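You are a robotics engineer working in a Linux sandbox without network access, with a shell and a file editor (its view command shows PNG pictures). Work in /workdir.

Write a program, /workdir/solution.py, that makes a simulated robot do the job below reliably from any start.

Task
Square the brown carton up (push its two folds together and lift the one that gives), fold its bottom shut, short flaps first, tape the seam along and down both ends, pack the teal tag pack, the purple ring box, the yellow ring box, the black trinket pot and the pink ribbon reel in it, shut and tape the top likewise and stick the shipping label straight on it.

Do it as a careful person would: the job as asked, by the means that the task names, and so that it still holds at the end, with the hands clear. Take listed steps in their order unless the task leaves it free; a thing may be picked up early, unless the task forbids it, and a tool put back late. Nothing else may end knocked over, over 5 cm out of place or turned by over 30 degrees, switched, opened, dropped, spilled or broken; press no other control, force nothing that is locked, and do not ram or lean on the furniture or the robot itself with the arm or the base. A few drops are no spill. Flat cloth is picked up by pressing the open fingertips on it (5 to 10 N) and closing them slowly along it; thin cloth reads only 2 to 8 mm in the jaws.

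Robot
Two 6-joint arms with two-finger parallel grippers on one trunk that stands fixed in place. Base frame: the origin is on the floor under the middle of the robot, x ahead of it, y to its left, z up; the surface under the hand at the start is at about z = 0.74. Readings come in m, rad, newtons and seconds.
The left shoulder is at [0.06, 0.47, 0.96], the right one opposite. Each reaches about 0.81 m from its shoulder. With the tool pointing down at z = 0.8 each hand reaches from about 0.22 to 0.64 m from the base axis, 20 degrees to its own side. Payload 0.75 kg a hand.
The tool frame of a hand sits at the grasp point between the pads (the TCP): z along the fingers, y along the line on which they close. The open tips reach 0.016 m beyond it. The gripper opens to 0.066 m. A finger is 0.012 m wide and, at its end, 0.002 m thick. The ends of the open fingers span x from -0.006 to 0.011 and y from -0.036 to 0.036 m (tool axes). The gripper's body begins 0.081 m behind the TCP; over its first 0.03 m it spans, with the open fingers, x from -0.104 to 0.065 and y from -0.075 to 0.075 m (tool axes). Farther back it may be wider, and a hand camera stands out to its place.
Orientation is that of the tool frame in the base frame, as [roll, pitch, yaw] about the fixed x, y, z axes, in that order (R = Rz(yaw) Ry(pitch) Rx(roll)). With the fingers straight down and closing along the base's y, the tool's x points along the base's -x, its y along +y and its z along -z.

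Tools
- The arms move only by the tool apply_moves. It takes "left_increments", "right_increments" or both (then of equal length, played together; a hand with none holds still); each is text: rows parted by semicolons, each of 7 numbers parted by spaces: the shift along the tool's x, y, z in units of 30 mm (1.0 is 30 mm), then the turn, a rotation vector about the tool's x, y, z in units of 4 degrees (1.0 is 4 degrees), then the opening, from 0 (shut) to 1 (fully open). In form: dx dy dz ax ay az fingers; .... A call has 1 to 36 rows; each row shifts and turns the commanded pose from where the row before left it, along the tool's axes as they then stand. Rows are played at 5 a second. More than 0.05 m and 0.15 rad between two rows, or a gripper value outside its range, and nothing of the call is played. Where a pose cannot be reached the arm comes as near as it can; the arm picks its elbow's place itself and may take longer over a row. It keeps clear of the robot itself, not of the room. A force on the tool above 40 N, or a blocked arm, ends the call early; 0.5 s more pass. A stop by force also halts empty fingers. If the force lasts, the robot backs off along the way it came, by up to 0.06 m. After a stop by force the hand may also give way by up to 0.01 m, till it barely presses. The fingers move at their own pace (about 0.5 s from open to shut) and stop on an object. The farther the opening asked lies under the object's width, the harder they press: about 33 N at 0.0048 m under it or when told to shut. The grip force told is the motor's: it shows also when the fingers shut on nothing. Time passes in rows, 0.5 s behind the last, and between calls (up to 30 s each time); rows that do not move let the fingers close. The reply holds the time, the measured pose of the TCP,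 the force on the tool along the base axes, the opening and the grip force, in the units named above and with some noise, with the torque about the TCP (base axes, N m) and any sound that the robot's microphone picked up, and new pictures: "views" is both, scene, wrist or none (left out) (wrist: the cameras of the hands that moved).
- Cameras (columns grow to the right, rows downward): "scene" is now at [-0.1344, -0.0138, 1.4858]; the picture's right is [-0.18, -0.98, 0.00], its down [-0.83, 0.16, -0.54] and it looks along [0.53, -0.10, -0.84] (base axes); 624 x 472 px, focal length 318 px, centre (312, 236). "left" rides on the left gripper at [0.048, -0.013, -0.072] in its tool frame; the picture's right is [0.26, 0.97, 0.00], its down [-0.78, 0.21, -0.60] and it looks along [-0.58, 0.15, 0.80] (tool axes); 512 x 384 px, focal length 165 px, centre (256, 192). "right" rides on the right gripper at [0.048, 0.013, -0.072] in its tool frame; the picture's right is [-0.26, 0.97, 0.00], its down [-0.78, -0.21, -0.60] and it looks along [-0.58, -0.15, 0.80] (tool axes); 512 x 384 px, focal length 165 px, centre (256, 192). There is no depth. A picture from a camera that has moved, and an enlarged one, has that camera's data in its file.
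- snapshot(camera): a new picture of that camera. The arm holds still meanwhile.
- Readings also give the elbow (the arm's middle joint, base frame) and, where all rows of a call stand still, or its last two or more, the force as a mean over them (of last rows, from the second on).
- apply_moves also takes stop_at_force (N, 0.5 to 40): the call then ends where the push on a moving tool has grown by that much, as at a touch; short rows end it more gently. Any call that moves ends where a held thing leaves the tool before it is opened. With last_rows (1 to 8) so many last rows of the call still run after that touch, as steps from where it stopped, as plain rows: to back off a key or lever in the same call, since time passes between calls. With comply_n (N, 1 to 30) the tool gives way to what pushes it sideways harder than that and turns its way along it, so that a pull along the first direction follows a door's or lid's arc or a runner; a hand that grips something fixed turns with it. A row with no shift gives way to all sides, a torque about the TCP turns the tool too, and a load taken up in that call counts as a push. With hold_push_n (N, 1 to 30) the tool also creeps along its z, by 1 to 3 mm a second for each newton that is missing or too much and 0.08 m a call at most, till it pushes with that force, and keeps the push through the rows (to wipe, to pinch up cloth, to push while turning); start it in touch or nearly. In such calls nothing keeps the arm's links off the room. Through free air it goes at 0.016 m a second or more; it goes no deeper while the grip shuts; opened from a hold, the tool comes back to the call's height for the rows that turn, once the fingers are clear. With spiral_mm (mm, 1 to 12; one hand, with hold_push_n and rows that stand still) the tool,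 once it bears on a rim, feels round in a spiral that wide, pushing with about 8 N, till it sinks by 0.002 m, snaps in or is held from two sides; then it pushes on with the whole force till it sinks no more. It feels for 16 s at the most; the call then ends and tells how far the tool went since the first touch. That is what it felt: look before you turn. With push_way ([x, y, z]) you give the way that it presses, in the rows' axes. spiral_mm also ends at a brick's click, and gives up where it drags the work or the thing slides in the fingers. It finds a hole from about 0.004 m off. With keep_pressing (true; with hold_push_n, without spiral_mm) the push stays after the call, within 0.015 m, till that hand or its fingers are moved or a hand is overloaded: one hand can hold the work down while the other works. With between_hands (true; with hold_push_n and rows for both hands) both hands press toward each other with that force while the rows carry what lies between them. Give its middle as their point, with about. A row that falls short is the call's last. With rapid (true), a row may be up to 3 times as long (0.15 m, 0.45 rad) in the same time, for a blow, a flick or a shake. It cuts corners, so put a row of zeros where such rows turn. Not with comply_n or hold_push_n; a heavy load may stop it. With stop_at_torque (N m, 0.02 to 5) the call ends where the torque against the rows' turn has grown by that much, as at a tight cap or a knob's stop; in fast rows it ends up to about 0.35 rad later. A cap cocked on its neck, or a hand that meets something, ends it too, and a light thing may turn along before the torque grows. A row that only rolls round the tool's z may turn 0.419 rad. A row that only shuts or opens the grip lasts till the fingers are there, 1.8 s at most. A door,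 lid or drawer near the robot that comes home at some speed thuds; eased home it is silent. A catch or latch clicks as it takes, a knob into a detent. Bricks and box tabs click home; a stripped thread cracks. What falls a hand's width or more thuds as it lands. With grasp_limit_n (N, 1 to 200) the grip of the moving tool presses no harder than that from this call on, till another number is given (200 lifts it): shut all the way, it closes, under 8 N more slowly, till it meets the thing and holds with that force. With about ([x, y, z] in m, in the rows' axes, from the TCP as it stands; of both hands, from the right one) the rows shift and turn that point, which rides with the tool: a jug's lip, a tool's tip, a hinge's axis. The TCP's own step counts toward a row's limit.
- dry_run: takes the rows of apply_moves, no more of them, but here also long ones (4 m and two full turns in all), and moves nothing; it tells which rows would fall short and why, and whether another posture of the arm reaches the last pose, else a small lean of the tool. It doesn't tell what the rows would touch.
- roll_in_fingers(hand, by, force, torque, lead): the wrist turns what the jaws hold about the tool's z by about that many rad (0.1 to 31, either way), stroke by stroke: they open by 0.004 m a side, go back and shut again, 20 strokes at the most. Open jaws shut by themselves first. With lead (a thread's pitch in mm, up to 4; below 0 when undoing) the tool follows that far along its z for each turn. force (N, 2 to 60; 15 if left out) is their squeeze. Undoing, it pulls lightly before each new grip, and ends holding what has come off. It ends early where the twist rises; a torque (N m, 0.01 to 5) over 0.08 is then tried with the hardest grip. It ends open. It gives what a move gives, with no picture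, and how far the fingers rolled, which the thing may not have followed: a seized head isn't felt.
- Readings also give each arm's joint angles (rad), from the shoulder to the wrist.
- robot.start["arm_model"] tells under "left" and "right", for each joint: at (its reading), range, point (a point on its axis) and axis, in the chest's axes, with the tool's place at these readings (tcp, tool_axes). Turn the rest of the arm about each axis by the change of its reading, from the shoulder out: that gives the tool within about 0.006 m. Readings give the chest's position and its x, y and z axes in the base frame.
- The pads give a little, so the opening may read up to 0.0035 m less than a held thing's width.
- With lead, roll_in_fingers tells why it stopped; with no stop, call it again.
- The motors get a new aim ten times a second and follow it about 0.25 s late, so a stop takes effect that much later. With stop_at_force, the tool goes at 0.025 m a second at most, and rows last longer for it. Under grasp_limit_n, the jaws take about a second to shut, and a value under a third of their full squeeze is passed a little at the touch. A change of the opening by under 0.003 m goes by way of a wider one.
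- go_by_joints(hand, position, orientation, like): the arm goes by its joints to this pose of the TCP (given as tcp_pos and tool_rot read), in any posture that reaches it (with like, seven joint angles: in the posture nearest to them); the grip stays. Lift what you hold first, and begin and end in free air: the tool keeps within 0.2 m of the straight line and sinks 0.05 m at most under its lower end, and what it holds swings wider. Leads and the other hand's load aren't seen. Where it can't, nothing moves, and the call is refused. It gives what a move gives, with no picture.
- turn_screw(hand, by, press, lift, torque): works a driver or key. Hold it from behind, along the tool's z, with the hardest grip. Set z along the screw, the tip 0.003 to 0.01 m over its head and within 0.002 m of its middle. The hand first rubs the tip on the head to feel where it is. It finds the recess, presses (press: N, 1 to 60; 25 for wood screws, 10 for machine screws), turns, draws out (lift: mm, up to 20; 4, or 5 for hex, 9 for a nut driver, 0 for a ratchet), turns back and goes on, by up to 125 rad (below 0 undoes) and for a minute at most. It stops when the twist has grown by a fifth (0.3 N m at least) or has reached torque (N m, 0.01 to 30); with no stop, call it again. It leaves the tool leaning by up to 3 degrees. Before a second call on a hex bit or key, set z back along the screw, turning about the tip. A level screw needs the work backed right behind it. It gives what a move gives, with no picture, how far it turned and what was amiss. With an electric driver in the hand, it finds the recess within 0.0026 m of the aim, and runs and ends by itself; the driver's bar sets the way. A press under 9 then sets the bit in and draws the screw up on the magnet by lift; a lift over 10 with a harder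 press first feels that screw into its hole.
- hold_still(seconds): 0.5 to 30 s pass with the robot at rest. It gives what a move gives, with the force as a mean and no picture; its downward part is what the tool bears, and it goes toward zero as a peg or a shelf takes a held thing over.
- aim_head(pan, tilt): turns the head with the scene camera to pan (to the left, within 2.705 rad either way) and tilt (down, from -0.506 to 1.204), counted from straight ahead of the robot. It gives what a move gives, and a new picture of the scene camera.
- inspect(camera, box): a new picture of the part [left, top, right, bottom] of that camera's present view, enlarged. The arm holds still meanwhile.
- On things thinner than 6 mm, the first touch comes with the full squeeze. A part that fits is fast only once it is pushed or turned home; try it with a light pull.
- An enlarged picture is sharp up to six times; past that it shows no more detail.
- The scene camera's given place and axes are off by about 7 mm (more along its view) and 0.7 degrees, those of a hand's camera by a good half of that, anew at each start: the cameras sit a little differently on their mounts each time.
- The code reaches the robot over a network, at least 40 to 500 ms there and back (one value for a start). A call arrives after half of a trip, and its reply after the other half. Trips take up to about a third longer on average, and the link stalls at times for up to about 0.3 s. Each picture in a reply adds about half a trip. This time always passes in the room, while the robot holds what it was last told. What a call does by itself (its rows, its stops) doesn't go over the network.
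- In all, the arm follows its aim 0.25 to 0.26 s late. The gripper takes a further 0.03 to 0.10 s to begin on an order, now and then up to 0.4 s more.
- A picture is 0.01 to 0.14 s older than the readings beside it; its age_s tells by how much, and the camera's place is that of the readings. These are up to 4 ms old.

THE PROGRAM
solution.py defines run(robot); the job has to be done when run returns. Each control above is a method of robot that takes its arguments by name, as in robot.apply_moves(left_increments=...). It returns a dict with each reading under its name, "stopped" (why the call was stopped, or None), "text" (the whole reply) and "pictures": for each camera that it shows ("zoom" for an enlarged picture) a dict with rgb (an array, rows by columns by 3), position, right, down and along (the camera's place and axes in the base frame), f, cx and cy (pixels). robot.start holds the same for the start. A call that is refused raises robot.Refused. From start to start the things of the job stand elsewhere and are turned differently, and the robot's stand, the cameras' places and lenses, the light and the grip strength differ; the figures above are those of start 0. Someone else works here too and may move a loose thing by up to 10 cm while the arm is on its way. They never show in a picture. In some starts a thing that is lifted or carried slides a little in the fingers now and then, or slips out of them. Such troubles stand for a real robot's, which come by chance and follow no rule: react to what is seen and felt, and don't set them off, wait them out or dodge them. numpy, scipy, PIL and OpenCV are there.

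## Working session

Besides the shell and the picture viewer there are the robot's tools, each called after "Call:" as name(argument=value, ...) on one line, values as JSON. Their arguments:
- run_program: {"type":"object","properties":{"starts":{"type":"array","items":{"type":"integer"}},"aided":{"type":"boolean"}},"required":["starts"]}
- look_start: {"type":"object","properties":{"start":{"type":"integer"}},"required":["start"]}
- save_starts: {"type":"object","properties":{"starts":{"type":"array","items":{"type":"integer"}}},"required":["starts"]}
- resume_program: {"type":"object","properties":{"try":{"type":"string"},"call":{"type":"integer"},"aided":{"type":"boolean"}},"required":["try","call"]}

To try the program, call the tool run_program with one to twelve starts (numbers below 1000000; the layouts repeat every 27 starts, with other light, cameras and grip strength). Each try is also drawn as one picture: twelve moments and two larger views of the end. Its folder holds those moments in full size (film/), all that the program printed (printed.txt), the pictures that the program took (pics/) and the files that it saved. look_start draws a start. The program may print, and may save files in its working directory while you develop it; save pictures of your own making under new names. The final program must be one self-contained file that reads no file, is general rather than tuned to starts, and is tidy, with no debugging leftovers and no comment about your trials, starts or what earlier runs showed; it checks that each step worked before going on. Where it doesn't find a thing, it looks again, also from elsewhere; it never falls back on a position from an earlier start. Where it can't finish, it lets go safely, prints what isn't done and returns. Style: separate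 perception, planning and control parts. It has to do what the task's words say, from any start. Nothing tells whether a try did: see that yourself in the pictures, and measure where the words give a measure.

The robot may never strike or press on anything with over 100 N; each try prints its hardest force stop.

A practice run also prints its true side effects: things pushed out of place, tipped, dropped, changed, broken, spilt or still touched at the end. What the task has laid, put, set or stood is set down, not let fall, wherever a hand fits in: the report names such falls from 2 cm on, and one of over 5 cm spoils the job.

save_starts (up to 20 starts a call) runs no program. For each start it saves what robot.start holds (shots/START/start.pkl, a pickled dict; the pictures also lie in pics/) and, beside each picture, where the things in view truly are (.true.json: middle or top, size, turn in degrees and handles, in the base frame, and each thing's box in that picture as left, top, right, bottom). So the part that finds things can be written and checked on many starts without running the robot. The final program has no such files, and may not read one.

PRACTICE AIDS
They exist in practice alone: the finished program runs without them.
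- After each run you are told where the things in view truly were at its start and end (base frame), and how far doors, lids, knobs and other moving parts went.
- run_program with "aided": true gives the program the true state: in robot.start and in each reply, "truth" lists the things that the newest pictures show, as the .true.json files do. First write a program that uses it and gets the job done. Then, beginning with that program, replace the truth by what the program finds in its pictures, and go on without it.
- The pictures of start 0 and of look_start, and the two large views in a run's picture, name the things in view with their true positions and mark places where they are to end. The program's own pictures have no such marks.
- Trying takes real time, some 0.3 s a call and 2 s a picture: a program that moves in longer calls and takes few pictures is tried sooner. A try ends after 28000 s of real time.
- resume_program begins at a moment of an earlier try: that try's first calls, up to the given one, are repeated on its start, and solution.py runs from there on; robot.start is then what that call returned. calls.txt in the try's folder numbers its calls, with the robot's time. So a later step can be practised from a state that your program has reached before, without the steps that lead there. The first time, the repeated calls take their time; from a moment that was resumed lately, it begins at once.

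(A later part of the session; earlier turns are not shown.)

Call:
run_program(starts=[2,7,0], aided=true)

```text
start 2: the program ran to its end; ended at 744 s after 355 calls; force stops 0; side effects: none; picture: runs/079_start2/film.png
truly, at the start (base frame, m): teal tag pack middle [0.377, 0.068, 0.76], turned 177.0 degrees; brown carton inside top [0.423, -0.145, 0.818], turned -116.0 degrees; purple ring box middle [0.435, 0.236, 0.768], turned 177.0 degrees; yellow ring box middle [0.335, 0.241, 0.768], turned 177.0 degrees; black trinket pot middle [0.431, 0.149, 0.771], turned 177.0 degrees; pink ribbon reel middle [0.331, 0.154, 0.761], turned 177.0 degrees; shipping label middle [0.59, 0.075, 0.815], turned -90.0 degrees; brown carton front bottom flap middle [0.383, -0.126, 0.742], turned to 0.0 degrees (shut 90.0, open 0.0); brown carton back bottom flap middle [0.317, -0.261, 0.751], turned to 0.0 degrees (shut 90.0, open 0.0); brown carton left bottom flap middle [0.402, -0.096, 0.748], turned to 0.0 degrees (shut 90.0, open 0.0); brown carton back wall middle [0.393, -0.297, 0.751], turned to 178.0 degrees (shut 90.0, open 0.0); brown carton left wall middle [0.474, -0.131, 0.748], turned to 2.0 degrees (shut 90.0, open 0.0); brown carton front top flap middle [0.534, -0.199, 0.742], turned to 0.0 degrees (shut 90.0, open 0.0); brown carton left top flap middle [0.545, -0.166, 0.748], turned to 0.0 degrees (shut 90.0, open 0.0); brown carton back top flap middle [0.468, -0.334, 0.751], turned to 0.0 degrees (shut 90.0, open 0.0); black work board middle [0.381, 0.154, 0.744], turned 177.0 degrees
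truly, at the end (base frame, m): brown carton middle [0.363, -0.192, 0.787], turned 0.0 degrees; teal tag pack middle [0.322, -0.027, 0.752], turned 90.0 degrees; brown carton inside top [0.364, -0.269, 0.748], turned 0.0 degrees; purple ring box middle [0.435, 0.24, 0.768], turned 177.0 degrees; yellow ring box middle [0.336, 0.245, 0.768], turned 177.0 degrees; black trinket pot middle [0.431, 0.153, 0.771], turned 177.0 degrees; pink ribbon reel middle [0.331, 0.158, 0.761], turned 177.0 degrees; shipping label middle [0.59, 0.075, 0.815], turned -90.0 degrees; brown carton back top flap middle [0.371, -0.375, 0.858], turned to -52.5 degrees (shut 90.0, open 0.0); brown carton left top flap middle [0.239, -0.27, 0.864], turned to -25.9 degrees (shut 90.0, open 0.0); brown carton back wall middle [0.371, -0.345, 0.789], turned to 92.6 degrees (shut 90.0, open 0.0); brown carton left wall middle [0.255, -0.269, 0.788], turned to 87.4 degrees (shut 90.0, open 0.0); brown carton left bottom flap middle [0.294, -0.268, 0.746], turned to 89.8 degrees (shut 90.0, open 0.0); brown carton back bottom flap middle [0.371, -0.307, 0.742], turned to 89.5 degrees (shut 90.0, open 0.0); red tape gun middle [0.492, -0.508, 0.769], turned -6.0 degrees; brown carton right top flap middle [0.501, -0.265, 0.861], turned to -35.0 degrees (shut 90.0, open 0.0)
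truly, parts that move: brown carton front bottom flap turns from 90 (shut) to 0 (open) degrees: 0 at the start, -69 to 90.6 on the way, 90.1 at the end; brown carton back bottom flap turns from 90 (shut) to 0 (open) degrees: 0 at the start, -95 to 90.3 on the way, 89.5 at the end; brown carton left bottom flap turns from 90 (shut) to 0 (open) degrees: 0 at the start, -42.7 to 121.4 on the way, 89.8 at the end; brown carton back wall turns from 90 (shut) to 0 (open) degrees: 178 at the start, 45 to 178 on the way, 92.6 at the end; brown carton left wall turns from 90 (shut) to 0 (open) degrees: 2 at the start, 2 to 135 on the way, 87.4 at the end; brown carton front top flap turns from 90 (shut) to 0 (open) degrees: 0 at the start, -100.6 to 14 on the way, -55.5 at the end; brown carton left top flap turns from 90 (shut) to 0 (open) degrees: 0 at the start, -54.2 to 0 on the way, -25.9 at the end; brown carton back top flap turns from 90 (shut) to 0 (open) degrees: 0 at the start, -95.6 to 3.8 on the way, -52.5 at the end
NOT DONE: halted in step 6

start 7: the program ran to its end; ended at 737 s after 325 calls; force stops 0; side effects: none; picture: runs/079_start7/film.png
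truly, at the start (base frame, m): brown carton middle [0.419, -0.052, 0.742], turned -85.0 degrees; teal tag pack middle [0.54, 0.212, 0.76], turned -90.0 degrees; brown carton inside top [0.379, -0.055, 0.818], turned -85.0 degrees; purple ring box middle [0.369, 0.262, 0.768], turned -90.0 degrees; yellow ring box middle [0.369, 0.162, 0.768], turned -90.0 degrees; black trinket pot middle [0.456, 0.262, 0.771], turned -90.0 degrees; pink ribbon reel middle [0.456, 0.162, 0.761], turned -90.0 degrees; shipping label middle [0.66, 0.194, 0.815], turned -89.0 degrees; brown carton left bottom flap middle [0.336, -0.023, 0.748], turned to 0.0 degrees (shut 90.0, open 0.0); brown carton front bottom flap middle [0.335, -0.058, 0.742], turned to 0.0 degrees (shut 90.0, open 0.0); black work board middle [0.454, 0.212, 0.744], turned -90.0 degrees; brown carton left wall middle [0.416, -0.017, 0.748], turned to 2.0 degrees (shut 90.0, open 0.0); brown carton back bottom flap middle [0.347, -0.208, 0.751], turned to 0.0 degrees (shut 90.0, open 0.0); brown carton back wall middle [0.431, -0.201, 0.751], turned to 178.0 degrees (shut 90.0, open 0.0); brown carton left top flap middle [0.496, -0.01, 0.748], turned to 0.0 degrees (shut 90.0, open 0.0); brown carton front top flap middle [0.502, -0.045, 0.742], turned to 0.0 degrees (shut 90.0, open 0.0)
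truly, at the end (base frame, m): brown carton middle [0.367, -0.176, 0.787], turned 1.0 degrees; teal tag pack middle [0.322, -0.021, 0.752], turned -89.0 degrees; brown carton inside top [0.368, -0.253, 0.748], turned 1.0 degrees; purple ring box middle [0.369, 0.262, 0.768], turned -90.0 degrees; yellow ring box middle [0.369, 0.162, 0.768], turned -90.0 degrees; black trinket pot middle [0.456, 0.262, 0.771], turned -90.0 degrees; pink ribbon reel middle [0.456, 0.162, 0.761], turned -90.0 degrees; shipping label middle [0.66, 0.194, 0.815], turned -89.0 degrees; brown carton back top flap middle [0.375, -0.36, 0.857], turned to -55.1 degrees (shut 90.0, open 0.0); brown carton left top flap middle [0.24, -0.255, 0.863], turned to -28.5 degrees (shut 90.0, open 0.0); brown carton back wall middle [0.374, -0.329, 0.789], turned to 92.0 degrees (shut 90.0, open 0.0); brown carton left wall middle [0.259, -0.255, 0.788], turned to 88.0 degrees (shut 90.0, open 0.0); brown carton left bottom flap middle [0.297, -0.253, 0.746], turned to 89.8 degrees (shut 90.0, open 0.0); brown carton back bottom flap middle [0.374, -0.292, 0.742], turned to 89.5 degrees (shut 90.0, open 0.0); brown carton right top flap middle [0.503, -0.249, 0.862], turned to -33.4 degrees (shut 90.0, open 0.0); brown carton front top flap middle [0.366, -0.144, 0.854], turned to -55.3 degrees (shut 90.0, open 0.0)
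truly, parts that move: brown carton left bottom flap turns from 90 (shut) to 0 (open) degrees: 0 at the start, -46 to 119.6 on the way, 89.8 at the end; brown carton front bottom flap turns from 90 (shut) to 0 (open) degrees: 0 at the start, -68.9 to 90.7 on the way, 90.1 at the end; brown carton left wall turns from 90 (shut) to 0 (open) degrees: 2 at the start, 2 to 135 on the way, 88 at the end; brown carton back bottom flap turns from 90 (shut) to 0 (open) degrees: 0 at the start, -97 to 90.3 on the way, 89.5 at the end; brown carton back wall turns from 90 (shut) to 0 (open) degrees: 178 at the start, 45 to 178 on the way, 92 at the end; brown carton left top flap turns from 90 (shut) to 0 (open) degrees: 0 at the start, -58.6 to 0 on the way, -28.5 at the end; brown carton front top flap turns from 90 (shut) to 0 (open) degrees: 0 at the start, -100.4 to 14.2 on the way, -55.3 at the end; brown carton back top flap turns from 90 (shut) to 0 (open) degrees: 0 at the start, -99.9 to 3.2 on the way, -55.1 at the end
NOT DONE: halted in step 6

start 0: the program ran to its end; ended at 921 s after 437 calls; force stops 0; side effects: none; picture: runs/079_start0/film.png
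truly, at the start (base frame, m): brown carton middle [0.386, -0.152, 0.742], turned -96.0 degrees; teal tag pack middle [0.49, 0.112, 0.76], turned -90.0 degrees; brown carton inside top [0.346, -0.148, 0.818], turned -96.0 degrees; purple ring box middle [0.319, 0.162, 0.768], turned -90.0 degrees; yellow ring box middle [0.319, 0.062, 0.768], turned -90.0 degrees; black trinket pot middle [0.406, 0.162, 0.771], turned -90.0 degrees; pink ribbon reel middle [0.406, 0.062, 0.761], turned -90.0 degrees; shipping label middle [0.627, 0.111, 0.815], turned -84.0 degrees; black work board middle [0.404, 0.112, 0.744], turned -90.0 degrees; brown carton left wall middle [0.389, -0.117, 0.748], turned to 2.0 degrees (shut 90.0, open 0.0); brown carton back wall middle [0.37, -0.301, 0.751], turned to 178.0 degrees (shut 90.0, open 0.0); brown carton front bottom flap middle [0.302, -0.143, 0.742], turned to 0.0 degrees (shut 90.0, open 0.0); brown carton left bottom flap middle [0.31, -0.109, 0.748], turned to 0.0 degrees (shut 90.0, open 0.0); brown carton back bottom flap middle [0.286, -0.292, 0.751], turned to 0.0 degrees (shut 90.0, open 0.0); brown carton front top flap middle [0.469, -0.161, 0.742], turned to 0.0 degrees (shut 90.0, open 0.0); brown carton left top flap middle [0.469, -0.126, 0.748], turned to 0.0 degrees (shut 90.0, open 0.0)
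truly, at the end (base frame, m): brown carton middle [0.358, -0.197, 0.787], turned 1.0 degrees; teal tag pack middle [0.49, 0.112, 0.76], turned -90.0 degrees; brown carton inside top [0.359, -0.274, 0.748], turned 1.0 degrees; purple ring box middle [0.319, 0.162, 0.768], turned -90.0 degrees; yellow ring box middle [0.319, 0.062, 0.768], turned -90.0 degrees; black trinket pot middle [0.406, 0.162, 0.771], turned -90.0 degrees; pink ribbon reel middle [0.406, 0.062, 0.761], turned -90.0 degrees; shipping label middle [0.627, 0.111, 0.815], turned -84.0 degrees; brown carton back top flap middle [0.367, -0.381, 0.856], turned to -55.0 degrees (shut 90.0, open 0.0); brown carton left top flap middle [0.234, -0.276, 0.864], turned to -25.9 degrees (shut 90.0, open 0.0); brown carton back wall middle [0.366, -0.351, 0.788], turned to 92.6 degrees (shut 90.0, open 0.0); brown carton left wall middle [0.251, -0.275, 0.788], turned to 87.4 degrees (shut 90.0, open 0.0); brown carton left bottom flap middle [0.289, -0.273, 0.746], turned to 89.8 degrees (shut 90.0, open 0.0); brown carton back bottom flap middle [0.366, -0.313, 0.742], turned to 89.6 degrees (shut 90.0, open 0.0); brown carton right top flap middle [0.496, -0.271, 0.861], turned to -34.6 degrees (shut 90.0, open 0.0); red tape gun middle [0.509, -0.55, 0.769], turned -1.0 degrees
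truly, parts that move: brown carton left wall turns from 90 (shut) to 0 (open) degrees: 2 at the start, 2 to 135 on the way, 87.4 at the end; brown carton back wall turns from 90 (shut) to 0 (open) degrees: 178 at the start, 45 to 178 on the way, 92.6 at the end; brown carton front bottom flap turns from 90 (shut) to 0 (open) degrees: 0 at the start, -68.1 to 90.4 on the way, 90.1 at the end; brown carton left bottom flap turns from 90 (shut) to 0 (open) degrees: 0 at the start, -45.6 to 121.3 on the way, 89.8 at the end; brown carton back bottom flap turns from 90 (shut) to 0 (open) degrees: 0 at the start, -97.3 to 90.3 on the way, 89.6 at the end; brown carton front top flap turns from 90 (shut) to 0 (open) degrees: 0 at the start, -100 to 12.2 on the way, -54.9 at the end; brown carton left top flap turns from 90 (shut) to 0 (open) degrees: 0 at the start, -54.4 to 0 on the way, -25.9 at the end; brown carton back top flap turns from 90 (shut) to 0 (open) degrees: 0 at the start, -100 to 4.4 on the way, -55 at the end
NOT DONE: halted in step 6
```

```bash
cd /workdir; sed -n '/== step 3/,$p' runs/079_start2/log.txt | cut -c1-200
```

```text
== step 3 call 124 t 242 
  SEE upended 0.362 -0.087 1 sh89 fl [-38   2 -55 -21] q0.68 | err [-1. -3. -0.] fbf=-36 bbf=-52 bw=91 rw=89 lbf=-17
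  [creased] l e[-1. -4.  5.] F[-2.  4.  4.] w0.0 | r e[ 3. -1.  5.] F[-4. -4.  2.] w0.1 rbf=120 lbf=121 rw=88 lw=88 bw=92 fbf=-36 bbf=-52
== step 3 call 132 t 270 
  SEE upended 0.363 -0.092 -7 sh88 fl [-38  68 -60  68] q0.69 | err [-0. -3. -0.] bbf=-52 bw=92 rbf=68
  [wedged] r e[-0. -4. -7.] F[1. 1. 4.] w46.1 bw=92 fbf=-36 bbf=-52 rbf=96 lbf=100 rw=88 lw=88
  [closed] l e[ 1. -2.  2.] F[-2.  3. 17.] w66.1 fbf=91 bw=93 rbf=97 bbf=-52 lbf=100 btf=4 rw=87 lw=87
  [closed] r e[4. 2. 3.] F[-2. -2. 16.] w65.4 bbf=90 fbf=90 rbf=90 bw=93 lbf=90 rw=87 lw=87 btf=-5
  [straddled] l e[-2. -0. -2.] F[ 1. -3. 24.] w65.8 rbf=90 rw=87 bbf=90 fbf=90 bw=93 lbf=90 ftf=8
  SEE upended 0.365 -0.092 -8 sh89 fl [90 95 90 95] q0.00 | err [-4. -4. -0.] rbf=90 rw=87 bbf=90 fbf=90 bw=93 lbf=90 ftf=8
  tape [ 0.516 -0.506  0.74 ] -6 q0.57 c0.40 
  tape [ 0.517 -0.505  0.74 ] -5 q0.56 c0.29 err [-3. -2.]
== step 3 call 168 t 362 gun
   roll [138 -44] l5 f[0. 0.] e[-3  1  0] true[-9  5  1] l3 give[0 0 0] trim[1 0 0] a35 q0.61 w21.9 
   roll [128 -48] l3 f[0. 0.] e[ 3 -1 -1] true[-1  4  0] l2 give[0 0 0] trim[-1  1  1] a35 q0.62 w21.9 
   roll [124 -48] l3 f[-5.5  0. ] e[  2   6 -10] true[  1  12 -10] l6 give[14  2 -1] trim[-1 -2  7] a35 q0.59 w23.2 
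   roll [124 -48] l3 f[-5.5  0. ] e[ 2 -1  0] true[0 4 0] l7 give[16  1 -1] trim[-1 -1  6] a35 q0.60 w23.2 
   roll [124 -30] l3 f[-5.5  0. ] e[ 5 -7 -3] true[ 0 -1 -2] l8 give[20 -1 -3] trim[-1  2  7] a36 q0.62 w23.7 rip
   roll [124 -12] l3 f[-5.5  0. ] e[ 6 -7  5] true[ 1 -4  6] l9 give[22 -4 -3] trim[-1  4  3] a36 q0.60 w23.9 rip
   roll [129  -6] l10 f[0. 0.] e[ 2  3 -4] true[-3  7 -3] l9 give[0 0 0] trim[0 1 4] a35 q0.60 w22.1 
   roll [128  24] l17 f[0. 0.] e[-2  2  1] true[-9  5  1] l15 give[0 0 0] trim[0 0 3] a35 q0.60 w22.0 
   roll [101  23] l17 f[0. 0.] e[-2  0  1] true[-7  3  1] l16 give[0 0 0] trim[1 0 3] a35 q0.60 w22.0 
   roll [101  15] l16 f[ 0.  -6.5] e[-3 -1 -2] true[-8  3 -1] l14 give[0 0 0] trim[3 1 3] a35 q0.59 w22.0 rip
   roll [82 15] l17 f[ 0.  -6.5] e[ 3 -3 -1] true[-2  2 -1] l16 give[-1 -1  0] trim[0 2 3] a35 q0.59 w22.0 
   roll [82 15] l17 f[ 0.  -7.5] e[ 3 -3 -2] true[-1  1 -1] l17 give[ 0 -1  0] trim[-1  4  3] a35 q0.60 w22.0 
   roll [82 15] l17 f[ 0.  -8.5] e[-1  0 -1] true[-6  4 -1] l16 give[0 0 1] trim[-1  4  3] a35 q0.59 w22.0 
   roll [64 15] l19 f[ 0.  -6.5] e[-2  4 -1] true[-8  8 -1] l17 give[ 0 -1  1] trim[0 1 3] a35 q0.59 w22.0 rip
   roll [45 15] l21 f[ 0.  -6.5] e[-1 -1 -1] true[-5  3  0] l20 give[-1 -1  0] trim[1 2 3] a35 q0.58 w22.0 rip
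   roll [27 15] l23 f[ 0.  -6.5] e[ 0 -2  0] true[-5  3  0] l23 give[ 0 -1  1] trim[1 3 3] a35 q0.59 w22.0 
   roll [27 15] l23 f[ 0.  -7.5] e[ 0 -1 -1] true[-6  3 -1] l22 give[-1  0  1] trim[1 3 3] a35 q0.59 w22.0 
   roll [27 15] l23 f[ 0.  -8.5] e[ 1  1 -1] true[-4  5 -1] l23 give[-1 -1  0] trim[0 2 3] a35 q0.58 w22.0 
   roll [ 8 15] l27 f[ 0.  -6.5] e[0 0 0] true[-5  3 -1] l26 give[0 0 1] trim[1 2 3] a35 q0.60 w22.0 rip
   roll [-10  15] l30 f[ 0.  -6.5] e[1 1 0] true[-2  3 -1] l30 give[ 0 -1  1] trim[0 2 3] a35 q0.61 w22.0 rip
   roll [-29  15] l34 f[ 0.  -6.5] e[ 0 -1  0] true[-3  1 -1] l34 give[-1  0  1] trim[0 3 3] a35 q0.61 w22.0 rip
   roll [-47  15] l38 f[ 0.  -6.5] e[-2 -1  1] true[-5  1  0] l37 give[ 0 -1  1] trim[2 3 3] a35 q0.61 w22.0 rip
  MISS left 0.104 [0.4217 0.0049 0.9943] [ 0.3469 -0.0242  1.0609]
   roll [-66  15] l42 f[ 0.  -6.5] e[1 0 0] true[-1  4 -1] l42 give[-3 -1  1] trim[0 3 3] a35 q0.58 w22.0 
   roll [-66  15] l42 f[ 0.  -6.5] e[5 1 1] true[ 0  5 -2] l42 give[ 2 -2  2] trim[-1  2  3] a36 q0.63 w22.0 
   roll [-66  15] l42 f[ 0.  -6.5] e[-1  0  0] true[-3  3 -1] l43 give[-2  0  2] trim[-2  4  3] a35 q0.59 w22.1 
   roll [-66  15] l42 f[ 0.  -6.5] e[2 0 1] true[-1  3 -1] l43 give[ 4 -3  4] trim[0 1 3] a36 q0.62 w22.1 
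   roll [-66  15] l42 f[ 0.  -7.5] e[3 0 1] true[-1  2 -1] l44 give[ 6 -2  5] trim[-1  2  3] a36 q0.62 w22.0 
   roll [-66  15] l42 f[ 0.  -8.5] e[2 0 1] true[-4  4 -2] l45 give[ 8 -1  7] trim[0 3 3] a35 q0.65 w22.5 
   roll [-66  15] l42 f[ 0.  -8.5] e[3 0 1] true[-1  4 -1] l47 give[13  0 10] trim[1 3 3] a36 q0.64 w22.5 
   roll [-66  15] l42 f[ 0.  -8.5] e[-2  0  0] true[-2  4 -1] l47 give[ 9  0 11] trim[-1  2  3] a35 q0.59 w22.9 
   roll [-66  15] l42 f[ 0.  -8.5] e[-2  0  0] true[0 4 0] l48 give[10  0 11] trim[1 2 3] a35 q0.58 w23.0 
   roll [-84  15] l46 f[ 0.  -6.5] e[ 4 -1  0] true[ 3  2 -2] l52 give[10 -1 13] trim[-1  2  3] a35 q0.58 w23.0 rip
   roll [-103   15] l50 f[ 0.  -6.5] e[4 0 0] true[ 2  3 -1] l56 give[ 9 -1 13] trim[-3  3  3] a35 q0.60 w23.0 rip
== step 3 call 240 t 462 edge
   roll [-110   22] l51 f[0. 0.] e[-4 -3  1] true[-7  0  0] l51 give[0 0 0] trim[-2  1  2] a36 q0.64 w22.0 
   roll [-134   16] l54 f[0. 0.] e[1 2 1] true[-3  4 -1] l55 give[0 0 0] trim[-3  1  1] a36 q0.65 w22.0 
   roll [-130  -11] l56 f[0. 0.] e[0 1 1] true[-5  3 -2] l56 give[0 0 0] trim[-2  0  0] a36 q0.64 w22.0 
   roll [-124  -12] l56 f[5.5 0. ] e[ 3 -2 -4] true[-1 -1 -8] l54 give[-7  2 -8] trim[-2  3 -2] a35 q0.63 w22.3 
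   roll [-124  -12] l56 f[5.5 0. ] e[ 3 -1 -7] true[ 0  2 -9] l52 give[-13   3 -15] trim[-2  4 -1] a35 q0.63 w23.4 rip
   roll [-124  -30] l56 f[5.5 0. ] e[3 4 1] true[0 7 0] l52 give[-14   2 -15] trim[-2  1 -3] a36 q0.62 w23.3 
   roll [-124  -30] l56 f[6.3 0. ] e[4 1 1] true[ 0  4 -1] l51 give[-15   1 -15] trim[-3  0 -4] a36 q0.64 w23.4 
   roll [-124  -30] l56 f[7.2 0. ] e[ 4 -2  0] true[ 0  2 -3] l50 give[-16  -2 -18] trim[-3  0 -6] a37 q0.62 w24.1 
   roll [-124  -30] l56 f[7.2 0. ] e[ 4  0 -1] true[ 0  3 -4] l50 give[-16  -1 -18] trim[-2  0 -5] a37 q0.61 w24.1 
   roll [-124  -48] l56 f[5.5 0. ] e[5 1 0] true[ 1  4 -2] l50 give[-17  -1 -18] trim[-3  0 -5] a37 q0.63 w24.3 rip
  #261 heard: snap
   roll [-124  -48] l47 f[4. 0.] e[ 4 -1 -2] true[-2  3 -4] l40 give[-19  -1 -15] trim[-2  0 -3] a37 q0.65 w24.3 snap
   roll [-144  -48] l45 f[0. 0.] e[-16  -4 -19] true[-21  -1 -21] l38 give[0 0 0] trim[-5  2  0] a38 q0.63 w23.8 
  [gun down] r e[ 0. -0.  0.] F[-4.  0.  1.] w21.6 bw=92 bbf=90 lw=88 lbf=90
== step 3 call 274 t 542 
  SEE upended 0.366 -0.098 -7 sh88 fl [88 95 89 95] q0.53 | err [-1. -2. -0.] bw=92 bbf=90 rbf=90
  tape seam [-0.45 -0.49 -0.56 -0.59 -0.6  -0.66 -0.69 -0.71 -0.72 -0.75 -0.76 -0.78 -0.78 -0.79] across [-24  22]
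  tape near end [-0.81 -0.8  -0.77 -0.77 -0.77 -0.74 -0.73 -0.73] across [-24  22]
  tape far end [-0.45 -0.45 -0.44 -0.42 -0.4  -0.38 -0.36 -0.4 ] across [-26  30]
  shares {'seam': (1.0), 'near end': (1.0), 'far end': (1.0)}
== step 4 call 279 t 555 
  SEE upended 0.366 -0.098 -7 sh88 fl [87 95 92 95] q0.54 | err [-1. -2. -0.] bw=92 bbf=90 rbf=90
  MISS left 0.325 [0.2253 0.5122 1.0353] [0.5179 0.372  1.0604]
  MISS right 0.211 [ 0.2253 -0.5122  1.0353] [ 0.4321 -0.4691  1.0425]
== step 4 call 292 t 589 
  SEE on end 0.380 -0.104 -3 sh88 fl [90 90 90 90] q0.57 | err [ 2. -6. -3.] bw=93 rw=87 bbf=90
== step 4 call 305 t 620 
  SEE upright 0.390 -0.099 -0 sh92 fl [ 2  1  0 -1] q0.64 | err [-1. -2.  2.] bw=92
== step 5 call 306 t 620 
  SEE upright 0.390 -0.099 -0 sh92 fl [ 2  0  0 -1] q0.64 | err [-1. -2.  2.] bw=92
== step 5 call 314 t 646 
  SEE upright 0.389 -0.097 1 sh92 fl [  2 -25   0 -38] q0.62 | err [-1. -3.  2.] ltf=-26 bw=93
  pinch [3.4, 3.6]
== step 5 call 329 t 683 
  SEE upright 0.365 -0.271 0 sh92 fl [-57 -32 -52 -38] q0.64 | err [-1. -2.  2.] btf=-52 ltf=-26 bw=93 lw=87 lbf=90 bbf=90 rtf=-35
== step 6 call 330 t 683 
  teal [0.377 0.069 0.748] 87 q0.70 c0.43 err [-0. -3.]
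  SEE upright 0.366 -0.271 0 sh93 fl [-58 -32 -52 -38] q0.65 | err [-1. -2.  2.] btf=-52 ltf=-26 bw=93 lw=87 lbf=90 bbf=90 rtf=-35
  teal [0.363 0.069 0.748] 90 q0.39 c0.05 err [-14.  -3.]
Trying again, as the teal tag pack is no longer where it was seen.
== step 6 call 336 t 700 
  teal [0.377 0.069 0.748] -93 q0.70 c0.41 err [-0. -3.]
  SEE upright 0.366 -0.271 0 sh92 fl [-58 -32 -52 -38] q0.65 | err [-1. -2.  2.] btf=-52 ltf=-26 bw=93 lw=87 lbf=90 bbf=90 rtf=-35
  teal [0.371 0.07  0.748] -93 q0.52 c0.08 err [-6. -2.]
== step 6 call 349 t 728 
  teal [ 0.321 -0.029  0.74 ] -1 q0.67 c0.38 err [-1. -2.]
  SEE upright 0.366 -0.271 0 sh92 fl [-58 -32 -52 -38] q0.64 | err [-1. -2.  2.] btf=-52 ltf=-26 bw=93 lw=87 lbf=90 bbf=90 rtf=-35
  teal [ 0.321 -0.04   0.74 ] -1 q0.42 c0.04 err [ -1. -13.]
Trying again, as the teal tag pack is no longer where it was seen.
NOT DONE: halted in step 6
== step 6 call 355 t 744 end
```

```bash
cd /workdir && for s in 7 0; do echo "#### $s"; sed -n '/== step 3/,$p' runs/079_start$s/log.txt | cut -c1-150 | grep -v "^   roll.*f\[0. 0.\]" | sed 's/ w2[0-9.]*//; s/trim\[[^]]*\]//'; done
```

```text
#### 7
== step 3 call 111 t 225 
  SEE upended 0.359 -0.084 1 sh90 fl [-37   2 -58 -14] q0.63 | err [-1. -3. -0.] fbf=-36 bbf=-54 bw=90 rw=90 lbf=-10
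  [creased] l e[-2. -7.  8.] F[-1.  3.  4.] w0.0 | r e[5. 0. 6.] F[-4. -4.  2.] w0.0 rbf=119 lbf=120 rw=88 lw=88 bw=92 fbf=-36 bbf=-54
== step 3 call 119 t 254 
  SEE upended 0.362 -0.086 -5 sh88 fl [-37  67 -63  67] q0.69 | err [-0. -2. -0.] bbf=-53 bw=92
  [wedged] r e[ -3.  -5. -11.] F[-0.  0.  3.] w45.7 bw=92 fbf=-36 bbf=-53 lbf=107 rbf=94 lw=88 rw=88
  [closed] l e[ 2. -2.  3.] F[ 1. -1. 18.] w66.0 fbf=91 bw=92 lbf=106 rbf=94 bbf=-53 btf=3 lw=88 rw=88
  [closed] r e[3. 1. 3.] F[-2. -3. 17.] w65.5 bbf=90 fbf=90 rbf=90 bw=92 lbf=90 rw=88 lw=88 ftf=11
  [straddled] l e[ 1.  1. -3.] F[ 0.  0. 24.] w66.0 rbf=90 rw=88 bbf=90 fbf=90 bw=92 lbf=90 ftf=8
  SEE upended 0.361 -0.088 -8 sh89 fl [90 95 90 95] q0.00 | err [-2. -3. -0.] rbf=90 rw=88 bbf=90 fbf=90 bw=92 lbf=90 ftf=8
  tape [ 0.568 -0.409  0.74 ] -2 q0.58 c0.41 
  tape [ 0.571 -0.411  0.74 ] -1 q0.56 c0.36 err [ 0. -3.]
== step 3 call 154 t 349 gun
   roll [124 -48] l3 f[-5.5  0. ] e[ 5 -1 -7] true[ 2  1 -5] l4 give[ 9 -2 -2]  a35 q0.64 
   roll [124 -48] l3 f[-5.5  0. ] e[ 4 -1 -3] true[ 3  4 -2] l6 give[15 -2 -3]  a35 q0.65 
   roll [124 -48] l3 f[-5.5  0. ] e[ 4 -1 -1] true[0 2 1] l7 give[19 -2 -3]  a35 q0.63 
   roll [124 -48] l3 f[-5.5  0. ] e[ 4 -2  1] true[1 4 2] l8 give[19 -2 -4]  a35 q0.63 
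   roll [124 -30] l3 f[-5.5  0. ] e[ 4 -2  5] true[1 4 7] l8 give[19 -1 -3]  a35 q0.62 rip
   roll [124 -12] l3 f[-5.5  0. ] e[4 2 2] true[-1  7  4] l8 give[20 -1 -3]  a35 q0.61 rip
   roll [101  15] l16 f[ 0.  -6.5] e[-2 -1 -2] true[-6  3 -1] l14 give[-1  2  2]  a34 q0.64 rip
   roll [82 15] l17 f[ 0.  -6.5] e[ 0 -2 -2] true[-4  1 -1] l16 give[-2  2  1]  a35 q0.65 rip
   roll [64 15] l19 f[ 0.  -6.5] e[ 1 -1 -2] true[-4  2 -1] l18 give[-1  2  1]  a34 q0.65 rip
   roll [45 15] l21 f[ 0.  -6.5] e[-1 -1 -2] true[-5  3  0] l19 give[-2  2  0]  a34 q0.64 rip
   roll [27 15] l23 f[ 0.  -6.5] e[ 0 -1 -1] true[-4  3  0] l22 give[-1  2  1]  a34 q0.64 
   roll [27 15] l23 f[ 0.  -7.5] e[ 1  0 -1] true[-4  3 -1] l22 give[-1  2  1]  a35 q0.63 rip
   roll [ 8 15] l27 f[ 0.  -6.5] e[-1  0 -1] true[-6  3 -1] l26 give[-1  2  0]  a35 q0.62 rip
   roll [-10  15] l30 f[ 0.  -6.5] e[ 0  0 -1] true[-5  2  0] l29 give[-2  2  0]  a34 q0.62 rip
   roll [-29  15] l34 f[ 0.  -6.5] e[-1 -2 -1] true[-5  1 -1] l33 give[-2  2  0]  a34 q0.63 
   roll [-29  15] l34 f[ 0.  -7.5] e[ 0  0 -1] true[-4  2 -2] l33 give[-1  3  1]  a34 q0.64 rip, rip
   roll [-47  15] l38 f[ 0.  -6.5] e[-1  1  0] true[-5  3 -1] l36 give[-4  3  0]  a34 q0.60 rip
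   roll [-66  15] l42 f[ 0.  -6.5] e[  1 -34   2] true[ -5 -34   1] l41 give[ -3 -30   3]  a45 q0.63 
   roll [-66  15] l42 f[ 0.  -6.5] e[ 3 -6  3] true[-3 -6  1] l42 give[ -2 -36   7]  a47 q0.65 rip
   roll [-84  15] l46 f[ 0.  -6.5] e[ 6 -3  3] true[ 1 -5  1] l48 give[ -1 -38   7]  a47 q0.67 rip
   roll [-103   15] l50 f[ 0.  -6.5] e[-11   3  -4] true[-17   1  -6] l50 give[ -4 -38   5]  a47 q0.62 rip
== step 3 call 212 t 441 edge
   roll [-124  -12] l56 f[5.5 0. ] e[ 6 -2 -2] true[ 0 -5 -5] l55 give[-2 -1 -4]  a47 q0.66 
   roll [-124  -12] l56 f[5.5 0. ] e[ 6 -4 -3] true[-1 -6 -6] l54 give[-4 -1 -6]  a48 q0.67 
   roll [-124  -12] l56 f[6.3 0. ] e[ 6 -2 -2] true[ 1 -4 -5] l54 give[-6 -1 -8]  a48 q0.66 rip
   roll [-124  -30] l56 f[5.5 0. ] e[6 4 0] true[ 0  1 -4] l53 give[-6 -1 -9]  a48 q0.63 rip, rip
   roll [-124  -48] l56 f[5.5 0. ] e[6 2 1] true[ 1 -1 -2] l53 give[-7 -1 -9]  a47 q0.63 rip
   roll [-124  -48] l47 f[4. 0.] e[ 6 -1 -1] true[ 0 -3 -4] l44 give[-9 -2 -7]  a48 q0.64 
  #231 heard: snap
   roll [-124  -48] l41 f[4. 0.] e[ 4 -2  0] true[-2 -4 -2] l38 give[-11  -3  -7]  a48 q0.63 snap
  [gun down] r e[1. 0. 1.] F[-3. -0.  2.] bw=92 lw=88 bbf=90 lbf=90
== step 3 call 244 t 520 
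  SEE upended 0.361 -0.092 -7 sh88 fl [85 95 83 95] q0.56 | err [-1. -2. -0.] bw=92 bbf=90
  tape seam [-0.4  -0.44 -0.48 -0.53 -0.58 -0.61 -0.61 -0.67 -0.7  -0.72 -0.73 -0.76 -0.77 -0.79] across [-24  22]
  tape near end [-0.84 -0.85 -0.84 -0.79 -0.78 -0.72 -0.73 -0.72] across [-24  24]
  tape far end [-0.4  -0.37 -0.37 -0.38 -0.38 -0.37 -0.38 -0.41] across [-22  34]
  shares {'seam': (1.0), 'near end': (1.0), 'far end': (1.0)}
== step 4 call 249 t 534 
  SEE upended 0.361 -0.092 -7 sh88 fl [85 95 83 95] q0.56 | err [-1. -1. -0.] bw=92 bbf=90
== step 4 call 262 t 572 
  SEE on end 0.378 -0.107 -3 sh88 fl [90 90 90 90] q0.57 | err [ 1. -7. -3.] bw=92 rw=88
== step 4 call 275 t 608 
  SEE upright 0.390 -0.102 -1 sh92 fl [ 1 -1  0  0] q0.63 | err [-2. -1.  2.] bw=92
== step 5 call 276 t 608 
  SEE upright 0.390 -0.102 -1 sh92 fl [ 0 -1  0  0] q0.63 | err [-2. -1.  2.] bw=92
== step 5 call 284 t 635 
  SEE upright 0.388 -0.098 1 sh92 fl [  1 -34   0 -35] q0.59 | err [-1. -0.  2.] ltf=-28 bw=92
  pinch [8.0, 2.8]
== step 5 call 299 t 673 
  SEE upright 0.368 -0.254 0 sh92 fl [-57 -40 -53 -38] q0.62 | err [-3. -1.  2.] btf=-55 ltf=-28 bw=92 lw=88 lbf=90 bbf=90 rtf=-33 ftf=-55
== step 6 call 300 t 673 
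  teal [0.541 0.21  0.748] -1 q0.66 c0.36 err [ 1. -2.]
  SEE upright 0.368 -0.254 0 sh92 fl [-57 -40 -53 -38] q0.62 | err [-3. -1.  2.] btf=-55 ltf=-28 bw=92 lw=88 lbf=90 bbf=90 rtf=-33 ftf=-55
  teal [0.541 0.216 0.748] -1 q0.53 c0.04 err [1. 4.]
== step 6 call 313 t 704 
  teal [ 0.32  -0.021  0.74 ] -0 q0.69 c0.20 err [-2. -0.]
  SEE upright 0.368 -0.254 0 sh92 fl [-57 -40 -53 -38] q0.62 | err [-3. -1.  2.] btf=-55 ltf=-28 bw=92 lw=88 lbf=90 bbf=90 rtf=-33 ftf=-55
  teal [ 0.32  -0.035  0.74 ] -1 q0.42 c0.06 err [ -2. -14.]
Trying again, as the teal tag pack is no longer where it was seen.
== step 6 call 319 t 720 
  teal [ 0.32  -0.021  0.74 ] -0 q0.69 c0.20 err [-2. -0.]
  SEE upright 0.368 -0.254 0 sh92 fl [-57 -40 -53 -38] q0.62 | err [-3. -1.  2.] btf=-55 ltf=-28 bw=92 lw=88 lbf=90 bbf=90 rtf=-33 ftf=-55
  teal [ 0.321 -0.035  0.74 ] -1 q0.43 c0.06 err [ -1. -14.]
Trying again, as the teal tag pack is no longer where it was seen.
NOT DONE: halted in step 6
== step 6 call 325 t 737 end
#### 0
== step 3 call 111 t 209 
  SEE upended 0.359 -0.108 4 sh87 fl [-37   2 -52 -21] q0.67 | err [ 1. -2. -0.] bbf=-54 fbf=-36 bw=93 lbf=-16 rw=87 lw=87
  [creased] l e[ -9. -13.  43.] F[-6. 10. 20.] w0.0 | r e[15.  2. 43.] F[-7. -9. 27.] w0.0 rbf=72 lbf=70 lw=77 rw=77 bbf=-49 bw=103 fbf=-38
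== step 3 call 119 t 237 
  SEE upended 0.358 -0.107 5 sh80 fl [-37  41 -51  46] q0.67 | err [-0. -2. -0.] bbf=-49 bw=100 rbf=40 rw=80
  [creased] l e[ 3. -8. 41.] F[-5. 12. 21.] w0.0 | r e[12.  5. 40.] F[-8. -9. 27.] w0.0 lbf=77 rbf=78 lw=82 rw=82 bbf=-49 bw=98 fbf=-37
== step 3 call 127 t 264 
  SEE upended 0.353 -0.112 4 sh86 fl [-37  48 -51 -15] q0.62 | err [-0. -3. -0.] bbf=-49 bw=95 rbf=46 rw=85
  [creased] l e[ 0. -4.  7.] F[-2.  5.  3.] w0.0 | r e[4. 0. 6.] F[-4. -3.  2.] w0.0 rbf=119 lbf=121 lw=88 rw=88 bw=92 bbf=-49
== step 3 call 135 t 292 
  SEE upended 0.355 -0.111 4 sh88 fl [-37  68 -51  68] q0.64 | err [ 1. -3. -0.] bbf=-49 bw=92 rbf=67 rw=88
  [wedged] r e[ -1.  -4. -10.] F[2. 3. 1.] w44.8 bw=93 fbf=-36 bbf=-49 lbf=107 rbf=90 lw=87 rw=87
  [closed] l e[ 2. -3.  3.] F[-1.  3. 16.] w66.1 fbf=90 bw=93 bbf=-49 lbf=107 rbf=91 btf=4 lw=87 rw=87
  [closed] r e[ 2. -1.  3.] F[-2. -2. 14.] w65.9 bbf=90 fbf=90 bw=93 lbf=90 rbf=90 lw=87 rw=87 btf=-3
  [straddled] l e[ 0. -1. -2.] F[-1.  1. 23.] w65.8 rbf=90 rw=87 bbf=90 fbf=90 bw=93 lbf=90
  SEE upended 0.351 -0.112 3 sh90 fl [90 95 90 95] q0.00 | err [-7. -3. -0.] rbf=90 rw=87 bbf=90 fbf=90 bw=93 lbf=90
  tape [ 0.538 -0.537  0.74 ] -1 q0.58 c0.42 
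  tape [ 0.536 -0.534  0.74 ] 1 q0.51 c0.38 err [1. 1.]
== step 3 call 171 t 385 gun
   roll [124 -48] l3 f[-5.5  0. ] e[ 9  0 -7] true[ 3  1 -6] l4 give[12  1 -3]  a36 q0.63 
   roll [124 -48] l3 f[-5.5  0. ] e[ 8 -2 -1] true[ 2 -1 -1] l6 give[18  1 -2]  a36 q0.66 
   roll [124 -48] l3 f[-5.5  0. ] e[ 8 -4  1] true[ 4 -5  2] l7 give[17  1 -2]  a36 q0.68 
   roll [124 -30] l3 f[-5.5  0. ] e[ 8 -3  2] true[ 3 -1  4] l7 give[17  1 -3]  a37 q0.68 rip
   roll [124 -12] l3 f[-5.5  0. ] e[ 8 -2  2] true[3 0 3] l7 give[17  1 -2]  a37 q0.66 rip
   roll [101  15] l16 f[ 0.  -6.5] e[-3  0 -1] true[-8  1 -1] l14 give[1 0 1]  a36 q0.65 rip
   roll [82 15] l17 f[ 0.  -6.5] e[ 2 -3 -1] true[-5 -2 -1] l15 give[0 0 0]  a36 q0.66 
   roll [82 15] l17 f[ 0.  -7.5] e[-1 -3 -1] true[-7 -3 -1] l15 give[-1  0  0]  a36 q0.67 rip
   roll [64 15] l19 f[ 0.  -6.5] e[ 1 -1 -1] true[-4 -1 -1] l17 give[1 0 1]  a36 q0.64 rip
   roll [45 15] l21 f[ 0.  -6.5] e[ 0  0 -1] true[-5  0  0] l19 give[0 0 0]  a36 q0.66 rip
   roll [27 15] l23 f[ 0.  -6.5] e[ 0  1 -1] true[-6  2 -1] l21 give[0 0 0]  a36 q0.68 rip
   roll [ 8 15] l27 f[ 0.  -6.5] e[-2 -1 -1] true[-8  1 -1] l25 give[ 1 -1  1]  a36 q0.66 
   roll [ 8 15] l27 f[ 0.  -7.5] e[ 0  1 -1] true[-7  3 -1] l25 give[0 0 1]  a36 q0.67 rip
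   roll [-10  15] l30 f[ 0.  -6.5] e[ 0  0 -1] true[-3  1  0] l29 give[0 0 0]  a36 q0.65 rip
   roll [-29  15] l34 f[ 0.  -6.5] e[ 0 -1 -1] true[-7 -2 -1] l31 give[0 0 1]  a36 q0.67 
   roll [-29  15] l34 f[ 0.  -7.5] e[ 1  0 -1] true[-4  1 -1] l32 give[0 0 0]  a36 q0.66 rip
   roll [-47  15] l38 f[ 0.  -6.5] e[ 0 -1 -1] true[-6  0 -2] l36 give[-1 -1 -1]  a36 q0.67 
   roll [-47  15] l38 f[ 0.  -7.5] e[ 0  0 -1] true[-4  0 -1] l36 give[0 0 1]  a36 q0.66 rip
   roll [-66  15] l42 f[ 0.  -6.5] e[  1 -13   0] true[ -5 -15   0] l40 give[  0 -14   2]  a41 q0.64 
   roll [-66  15] l42 f[ 0.  -6.5] e[3 1 0] true[-2  1 -1] l41 give[  1 -14   2]  a41 q0.63 rip
   roll [-84  15] l46 f[ 0.  -6.5] e[-1 -1  1] true[-7 -3 -1] l45 give[  1 -14   3]  a41 q0.62 rip
   roll [-103   15] l50 f[ 0.  -6.5] e[-2  3 -1] true[-8  2 -2] l49 give[  1 -15   2]  a41 q0.63 
   roll [-103   15] l50 f[ 0.  -7.5] e[-9  2 -7] true[-16   2  -9] l46 give[  0 -13   2]  a40 q0.64 
   roll [-103   15] l50 f[ 0.  -8.5] e[-9  3 -7] true[-16   1  -9] l46 give[ -1 -12   1]  a40 q0.65 
== step 3 call 235 t 473 edge
   roll [-124  -12] l56 f[5.5 0. ] e[ 6 -2  1] true[ 1 -3  0] l56 give[0 0 0]  a39 q0.65 
   roll [-124  -12] l56 f[6.3 0. ] e[ 6 -2  0] true[ 1 -3 -2] l56 give[0 0 0]  a39 q0.66 
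   roll [-124  -12] l56 f[7.2 0. ] e[ 6 -2  0] true[ 1 -3 -3] l55 give[-2 -1 -2]  a39 q0.66 rip
   roll [-124  -30] l56 f[5.5 0. ] e[7 1 1] true[ 1  1 -2] l55 give[-2 -1 -2]  a39 q0.66 
   roll [-124  -30] l56 f[6.3 0. ] e[7 1 0] true[ 2  0 -2] l55 give[-2  0 -2]  a39 q0.68 rip
   roll [-124  -48] l56 f[5.5 0. ] e[ 7 -1  0] true[ 1 -1 -3] l55 give[-2 -1 -3]  a39 q0.64 
   roll [-124  -48] l56 f[6.3 0. ] e[ 7 -1 -2] true[ 2 -1 -3] l55 give[-2 -1 -4]  a39 q0.65 
   roll [-124  -48] l56 f[7.2 0. ] e[ 7 -1 -1] true[ 2 -2 -2] l55 give[-3 -1 -4]  a39 q0.66 
   roll [-124  -48] l47 f[4. 0.] e[7 2 2] true[1 0 0] l46 give[-3  0 -3]  a39 q0.65 
  #260 heard: snap
   roll [-124  -48] l41 f[4. 0.] e[6 1 0] true[ 0  0 -1] l40 give[-4 -1 -3]  a39 q0.65 snap
  [gun down] r e[ 1. -0.  1.] F[-4.  0. -0.] bw=93 bbf=90
== step 3 call 273 t 553 
  SEE upended 0.354 -0.117 3 sh87 fl [89 95 91 95] q0.50 | err [-0. -1. -0.] bw=93 bbf=90 rbf=90 rw=87
  tape seam [-0.42 -0.46 -0.5  -0.57 -0.6  -0.62 -0.67 -0.71 -0.73 -0.75 -0.75 -0.77 -0.8  -0.8 ] across [-24  22]
  tape near end [-0.78 -0.78 -0.78 -0.74 -0.72 -0.44  0.   -0.  ] across [-24  24]
  tape far end [-0.56 -0.53 -0.52 -0.51 -0.49 -0.46 -0.44 -0.47] across [-30  38]
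  shares {'seam': (1.0), 'near end': (0.7391304347826086), 'far end': (1.0)}
The tape has gaps on the near end.
  tape [ 0.541 -0.54   0.74 ] -1 q0.58 c0.41 
  tape [ 0.539 -0.537  0.74 ] -0 q0.52 c0.40 err [1. 1.]
== step 3 call 294 t 612 gun
   roll [125 -48] l3 f[-5.5  0. ] e[ 6  1 -8] true[ 0  3 -7] l3 give[ 9 -1 -2]  a38 q0.61 
   roll [125 -48] l3 f[-5.5  0. ] e[ 6 -1 -4] true[ 1  2 -3] l6 give[17  0 -4]  a38 q0.60 
   roll [125 -48] l3 f[-5.5  0. ] e[ 6 -3  1] true[-2 -2  2] l6 give[18  0 -3]  a38 q0.64 
   roll [125 -30] l3 f[-6.  0.] e[ 5 -5  4] true[-1 -3  5] l7 give[18  0 -3]  a38 q0.64 rip
   roll [125 -12] l3 f[-6.  0.] e[ 6 -2  1] true[-1  0  3] l7 give[18  0 -3]  a38 q0.64 rip
   roll [101  15] l16 f[ 0.  -7.2] e[-6 -3 -1] true[-12  -3   0] l13 give[-1  0  0]  a37 q0.62 rip
   roll [82 15] l17 f[ 0.  -7.2] e[ 6 -3 -1] true[-2 -3 -1] l15 give[-1  0 -1]  a37 q0.61 
   roll [64 15] l19 f[ 0.  -7.2] e[ 0 -2 -1] true[-6 -2  0] l17 give[ 0  0 -1]  a37 q0.61 rip
   roll [45 15] l21 f[ 0.  -7.2] e[-1  0 -1] true[-8  0  0] l18 give[ 0 -1 -1]  a37 q0.62 rip
   roll [27 15] l23 f[ 0.  -7.2] e[-1  0 -1] true[-7  0  0] l21 give[ 0 -1 -1]  a37 q0.63 rip
   roll [ 8 15] l27 f[ 0.  -7.2] e[-2  1 -1] true[-8  0 -1] l24 give[-1 -1 -1]  a37 q0.60 rip
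   roll [-10  15] l30 f[ 0.  -7.2] e[ 0  0 -1] true[-5 -1 -1] l28 give[-1 -1 -1]  a37 q0.62 
   roll [-29  15] l34 f[ 0.  -7.2] e[-1 -1  0] true[-7 -1 -1] l32 give[-1 -1 -1]  a37 q0.63 rip, rip
   roll [-47  15] l38 f[ 0.  -7.2] e[0 0 0] true[-4  0 -1] l36 give[-2  0 -1]  a37 q0.65 
   roll [-66  15] l42 f[ 0.  -7.2] e[ 1 -9  0] true[-4 -8 -1] l40 give[ 0 -8  0]  a40 q0.65 
   roll [-66  15] l42 f[ 0.  -7.2] e[4 0 0] true[-3 -1 -1] l40 give[ 0 -8  0]  a40 q0.64 rip
   roll [-84  15] l46 f[ 0.  -7.2] e[-1 -1  0] true[-6 -1 -1] l44 give[ 0 -8  1]  a40 q0.65 rip
   roll [-103   15] l50 f[ 0.  -7.2] e[2 2 0] true[-4  0 -1] l49 give[ 0 -8  1]  a40 q0.66 
== step 3 call 346 t 685 edge
   roll [-125  -12] l56 f[6. 0.] e[ 3 -2  3] true[-3 -3  0] l54 give[-5  0 -5]  a40 q0.67 rip
   roll [-125  -30] l56 f[6. 0.] e[ 5  0 -2] true[-1 -2 -4] l53 give[-6  0 -7]  a40 q0.67 rip
   roll [-125  -48] l56 f[6. 0.] e[ 5  0 -1] true[-3 -2 -5] l52 give[-6  0 -8]  a40 q0.63 rip
   roll [-125  -48] l47 f[4. 0.] e[ 3  0 -2] true[-4 -2 -3] l43 give[-9  0 -7]  a40 q0.66 
  #361 heard: snap
   roll [-125  -48] l41 f[4. 0.] e[ 2  0 -1] true[-4 -2 -1] l37 give[-11  -2  -7]  a40 q0.63 snap
  [gun down] r e[ 2. -1.  1.] F[-4.  1.  1.] bw=93 bbf=90
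== step 3 call 375 t 760 
  SEE upended 0.354 -0.118 3 sh87 fl [89 95 92 95] q0.51 | err [ 0. -1. -0.] bw=93 bbf=90 rbf=90 rw=87
  tape seam [-0.42 -0.46 -0.51 -0.56 -0.6  -0.61 -0.68 -0.7  -0.73 -0.75 -0.75 -0.78 -0.79 -0.79] across [-24  22]
  tape near end [-0.8  -0.78 -0.78 -0.76 -0.7  -0.67 -0.61 -0.58] across [-24  24]
  tape far end [-0.6  -0.57 -0.55 -0.53 -0.52 -0.48 -0.47 -0.48] across [-34  40]
  shares {'seam': (1.0), 'near end': (1.0), 'far end': (1.0)}
== step 4 call 380 t 775 
  SEE upended 0.354 -0.118 3 sh87 fl [89 95 94 95] q0.51 | err [ 0. -1. -0.] bw=93 bbf=90 rbf=90 rw=87
== step 4 call 393 t 810 
  SEE on end 0.381 -0.106 -4 sh87 fl [90 90 90 90] q0.59 | err [ 3. -6. -4.] bw=93 rw=87
== step 4 call 406 t 844 
  SEE upright 0.392 -0.101 -0 sh92 fl [-1 -2  0  1] q0.64 | err [ 0. -1.  2.] bw=93
== step 5 call 407 t 844 
  SEE upright 0.392 -0.101 -0 sh92 fl [ 1 -2  0  1] q0.65 | err [ 0. -1.  2.] bw=93
== step 5 call 415 t 870 
  SEE upright 0.392 -0.099 0 sh92 fl [ -4 -34   0 -39] q0.63 | err [ 1. -1.  2.] ltf=-26
  pinch [8.0, 2.9]
== step 5 call 430 t 906 
  SEE upright 0.364 -0.276 0 sh93 fl [-57 -32 -54 -39] q0.60 | err [ 2. -2.  2.] btf=-55 ltf=-26 bw=93 lw=87 lbf=90 bbf=90 rtf=-35
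== step 6 call 431 t 906 
  teal [0.491 0.11  0.748] 0 q0.67 c0.28 err [ 1. -2.]
  SEE upright 0.364 -0.276 0 sh93 fl [-57 -32 -54 -39] q0.61 | err [ 1. -2.  2.] btf=-55 ltf=-26 bw=93 lw=87 lbf=90 bbf=90 rtf=-35
  teal [0.475 0.125 0.748] -90 q0.37 c0.07 err [-15.  13.]
Trying again, as the teal tag pack is no longer where it was seen.
NOT DONE: halted in step 6
== step 6 call 437 t 921 end
```

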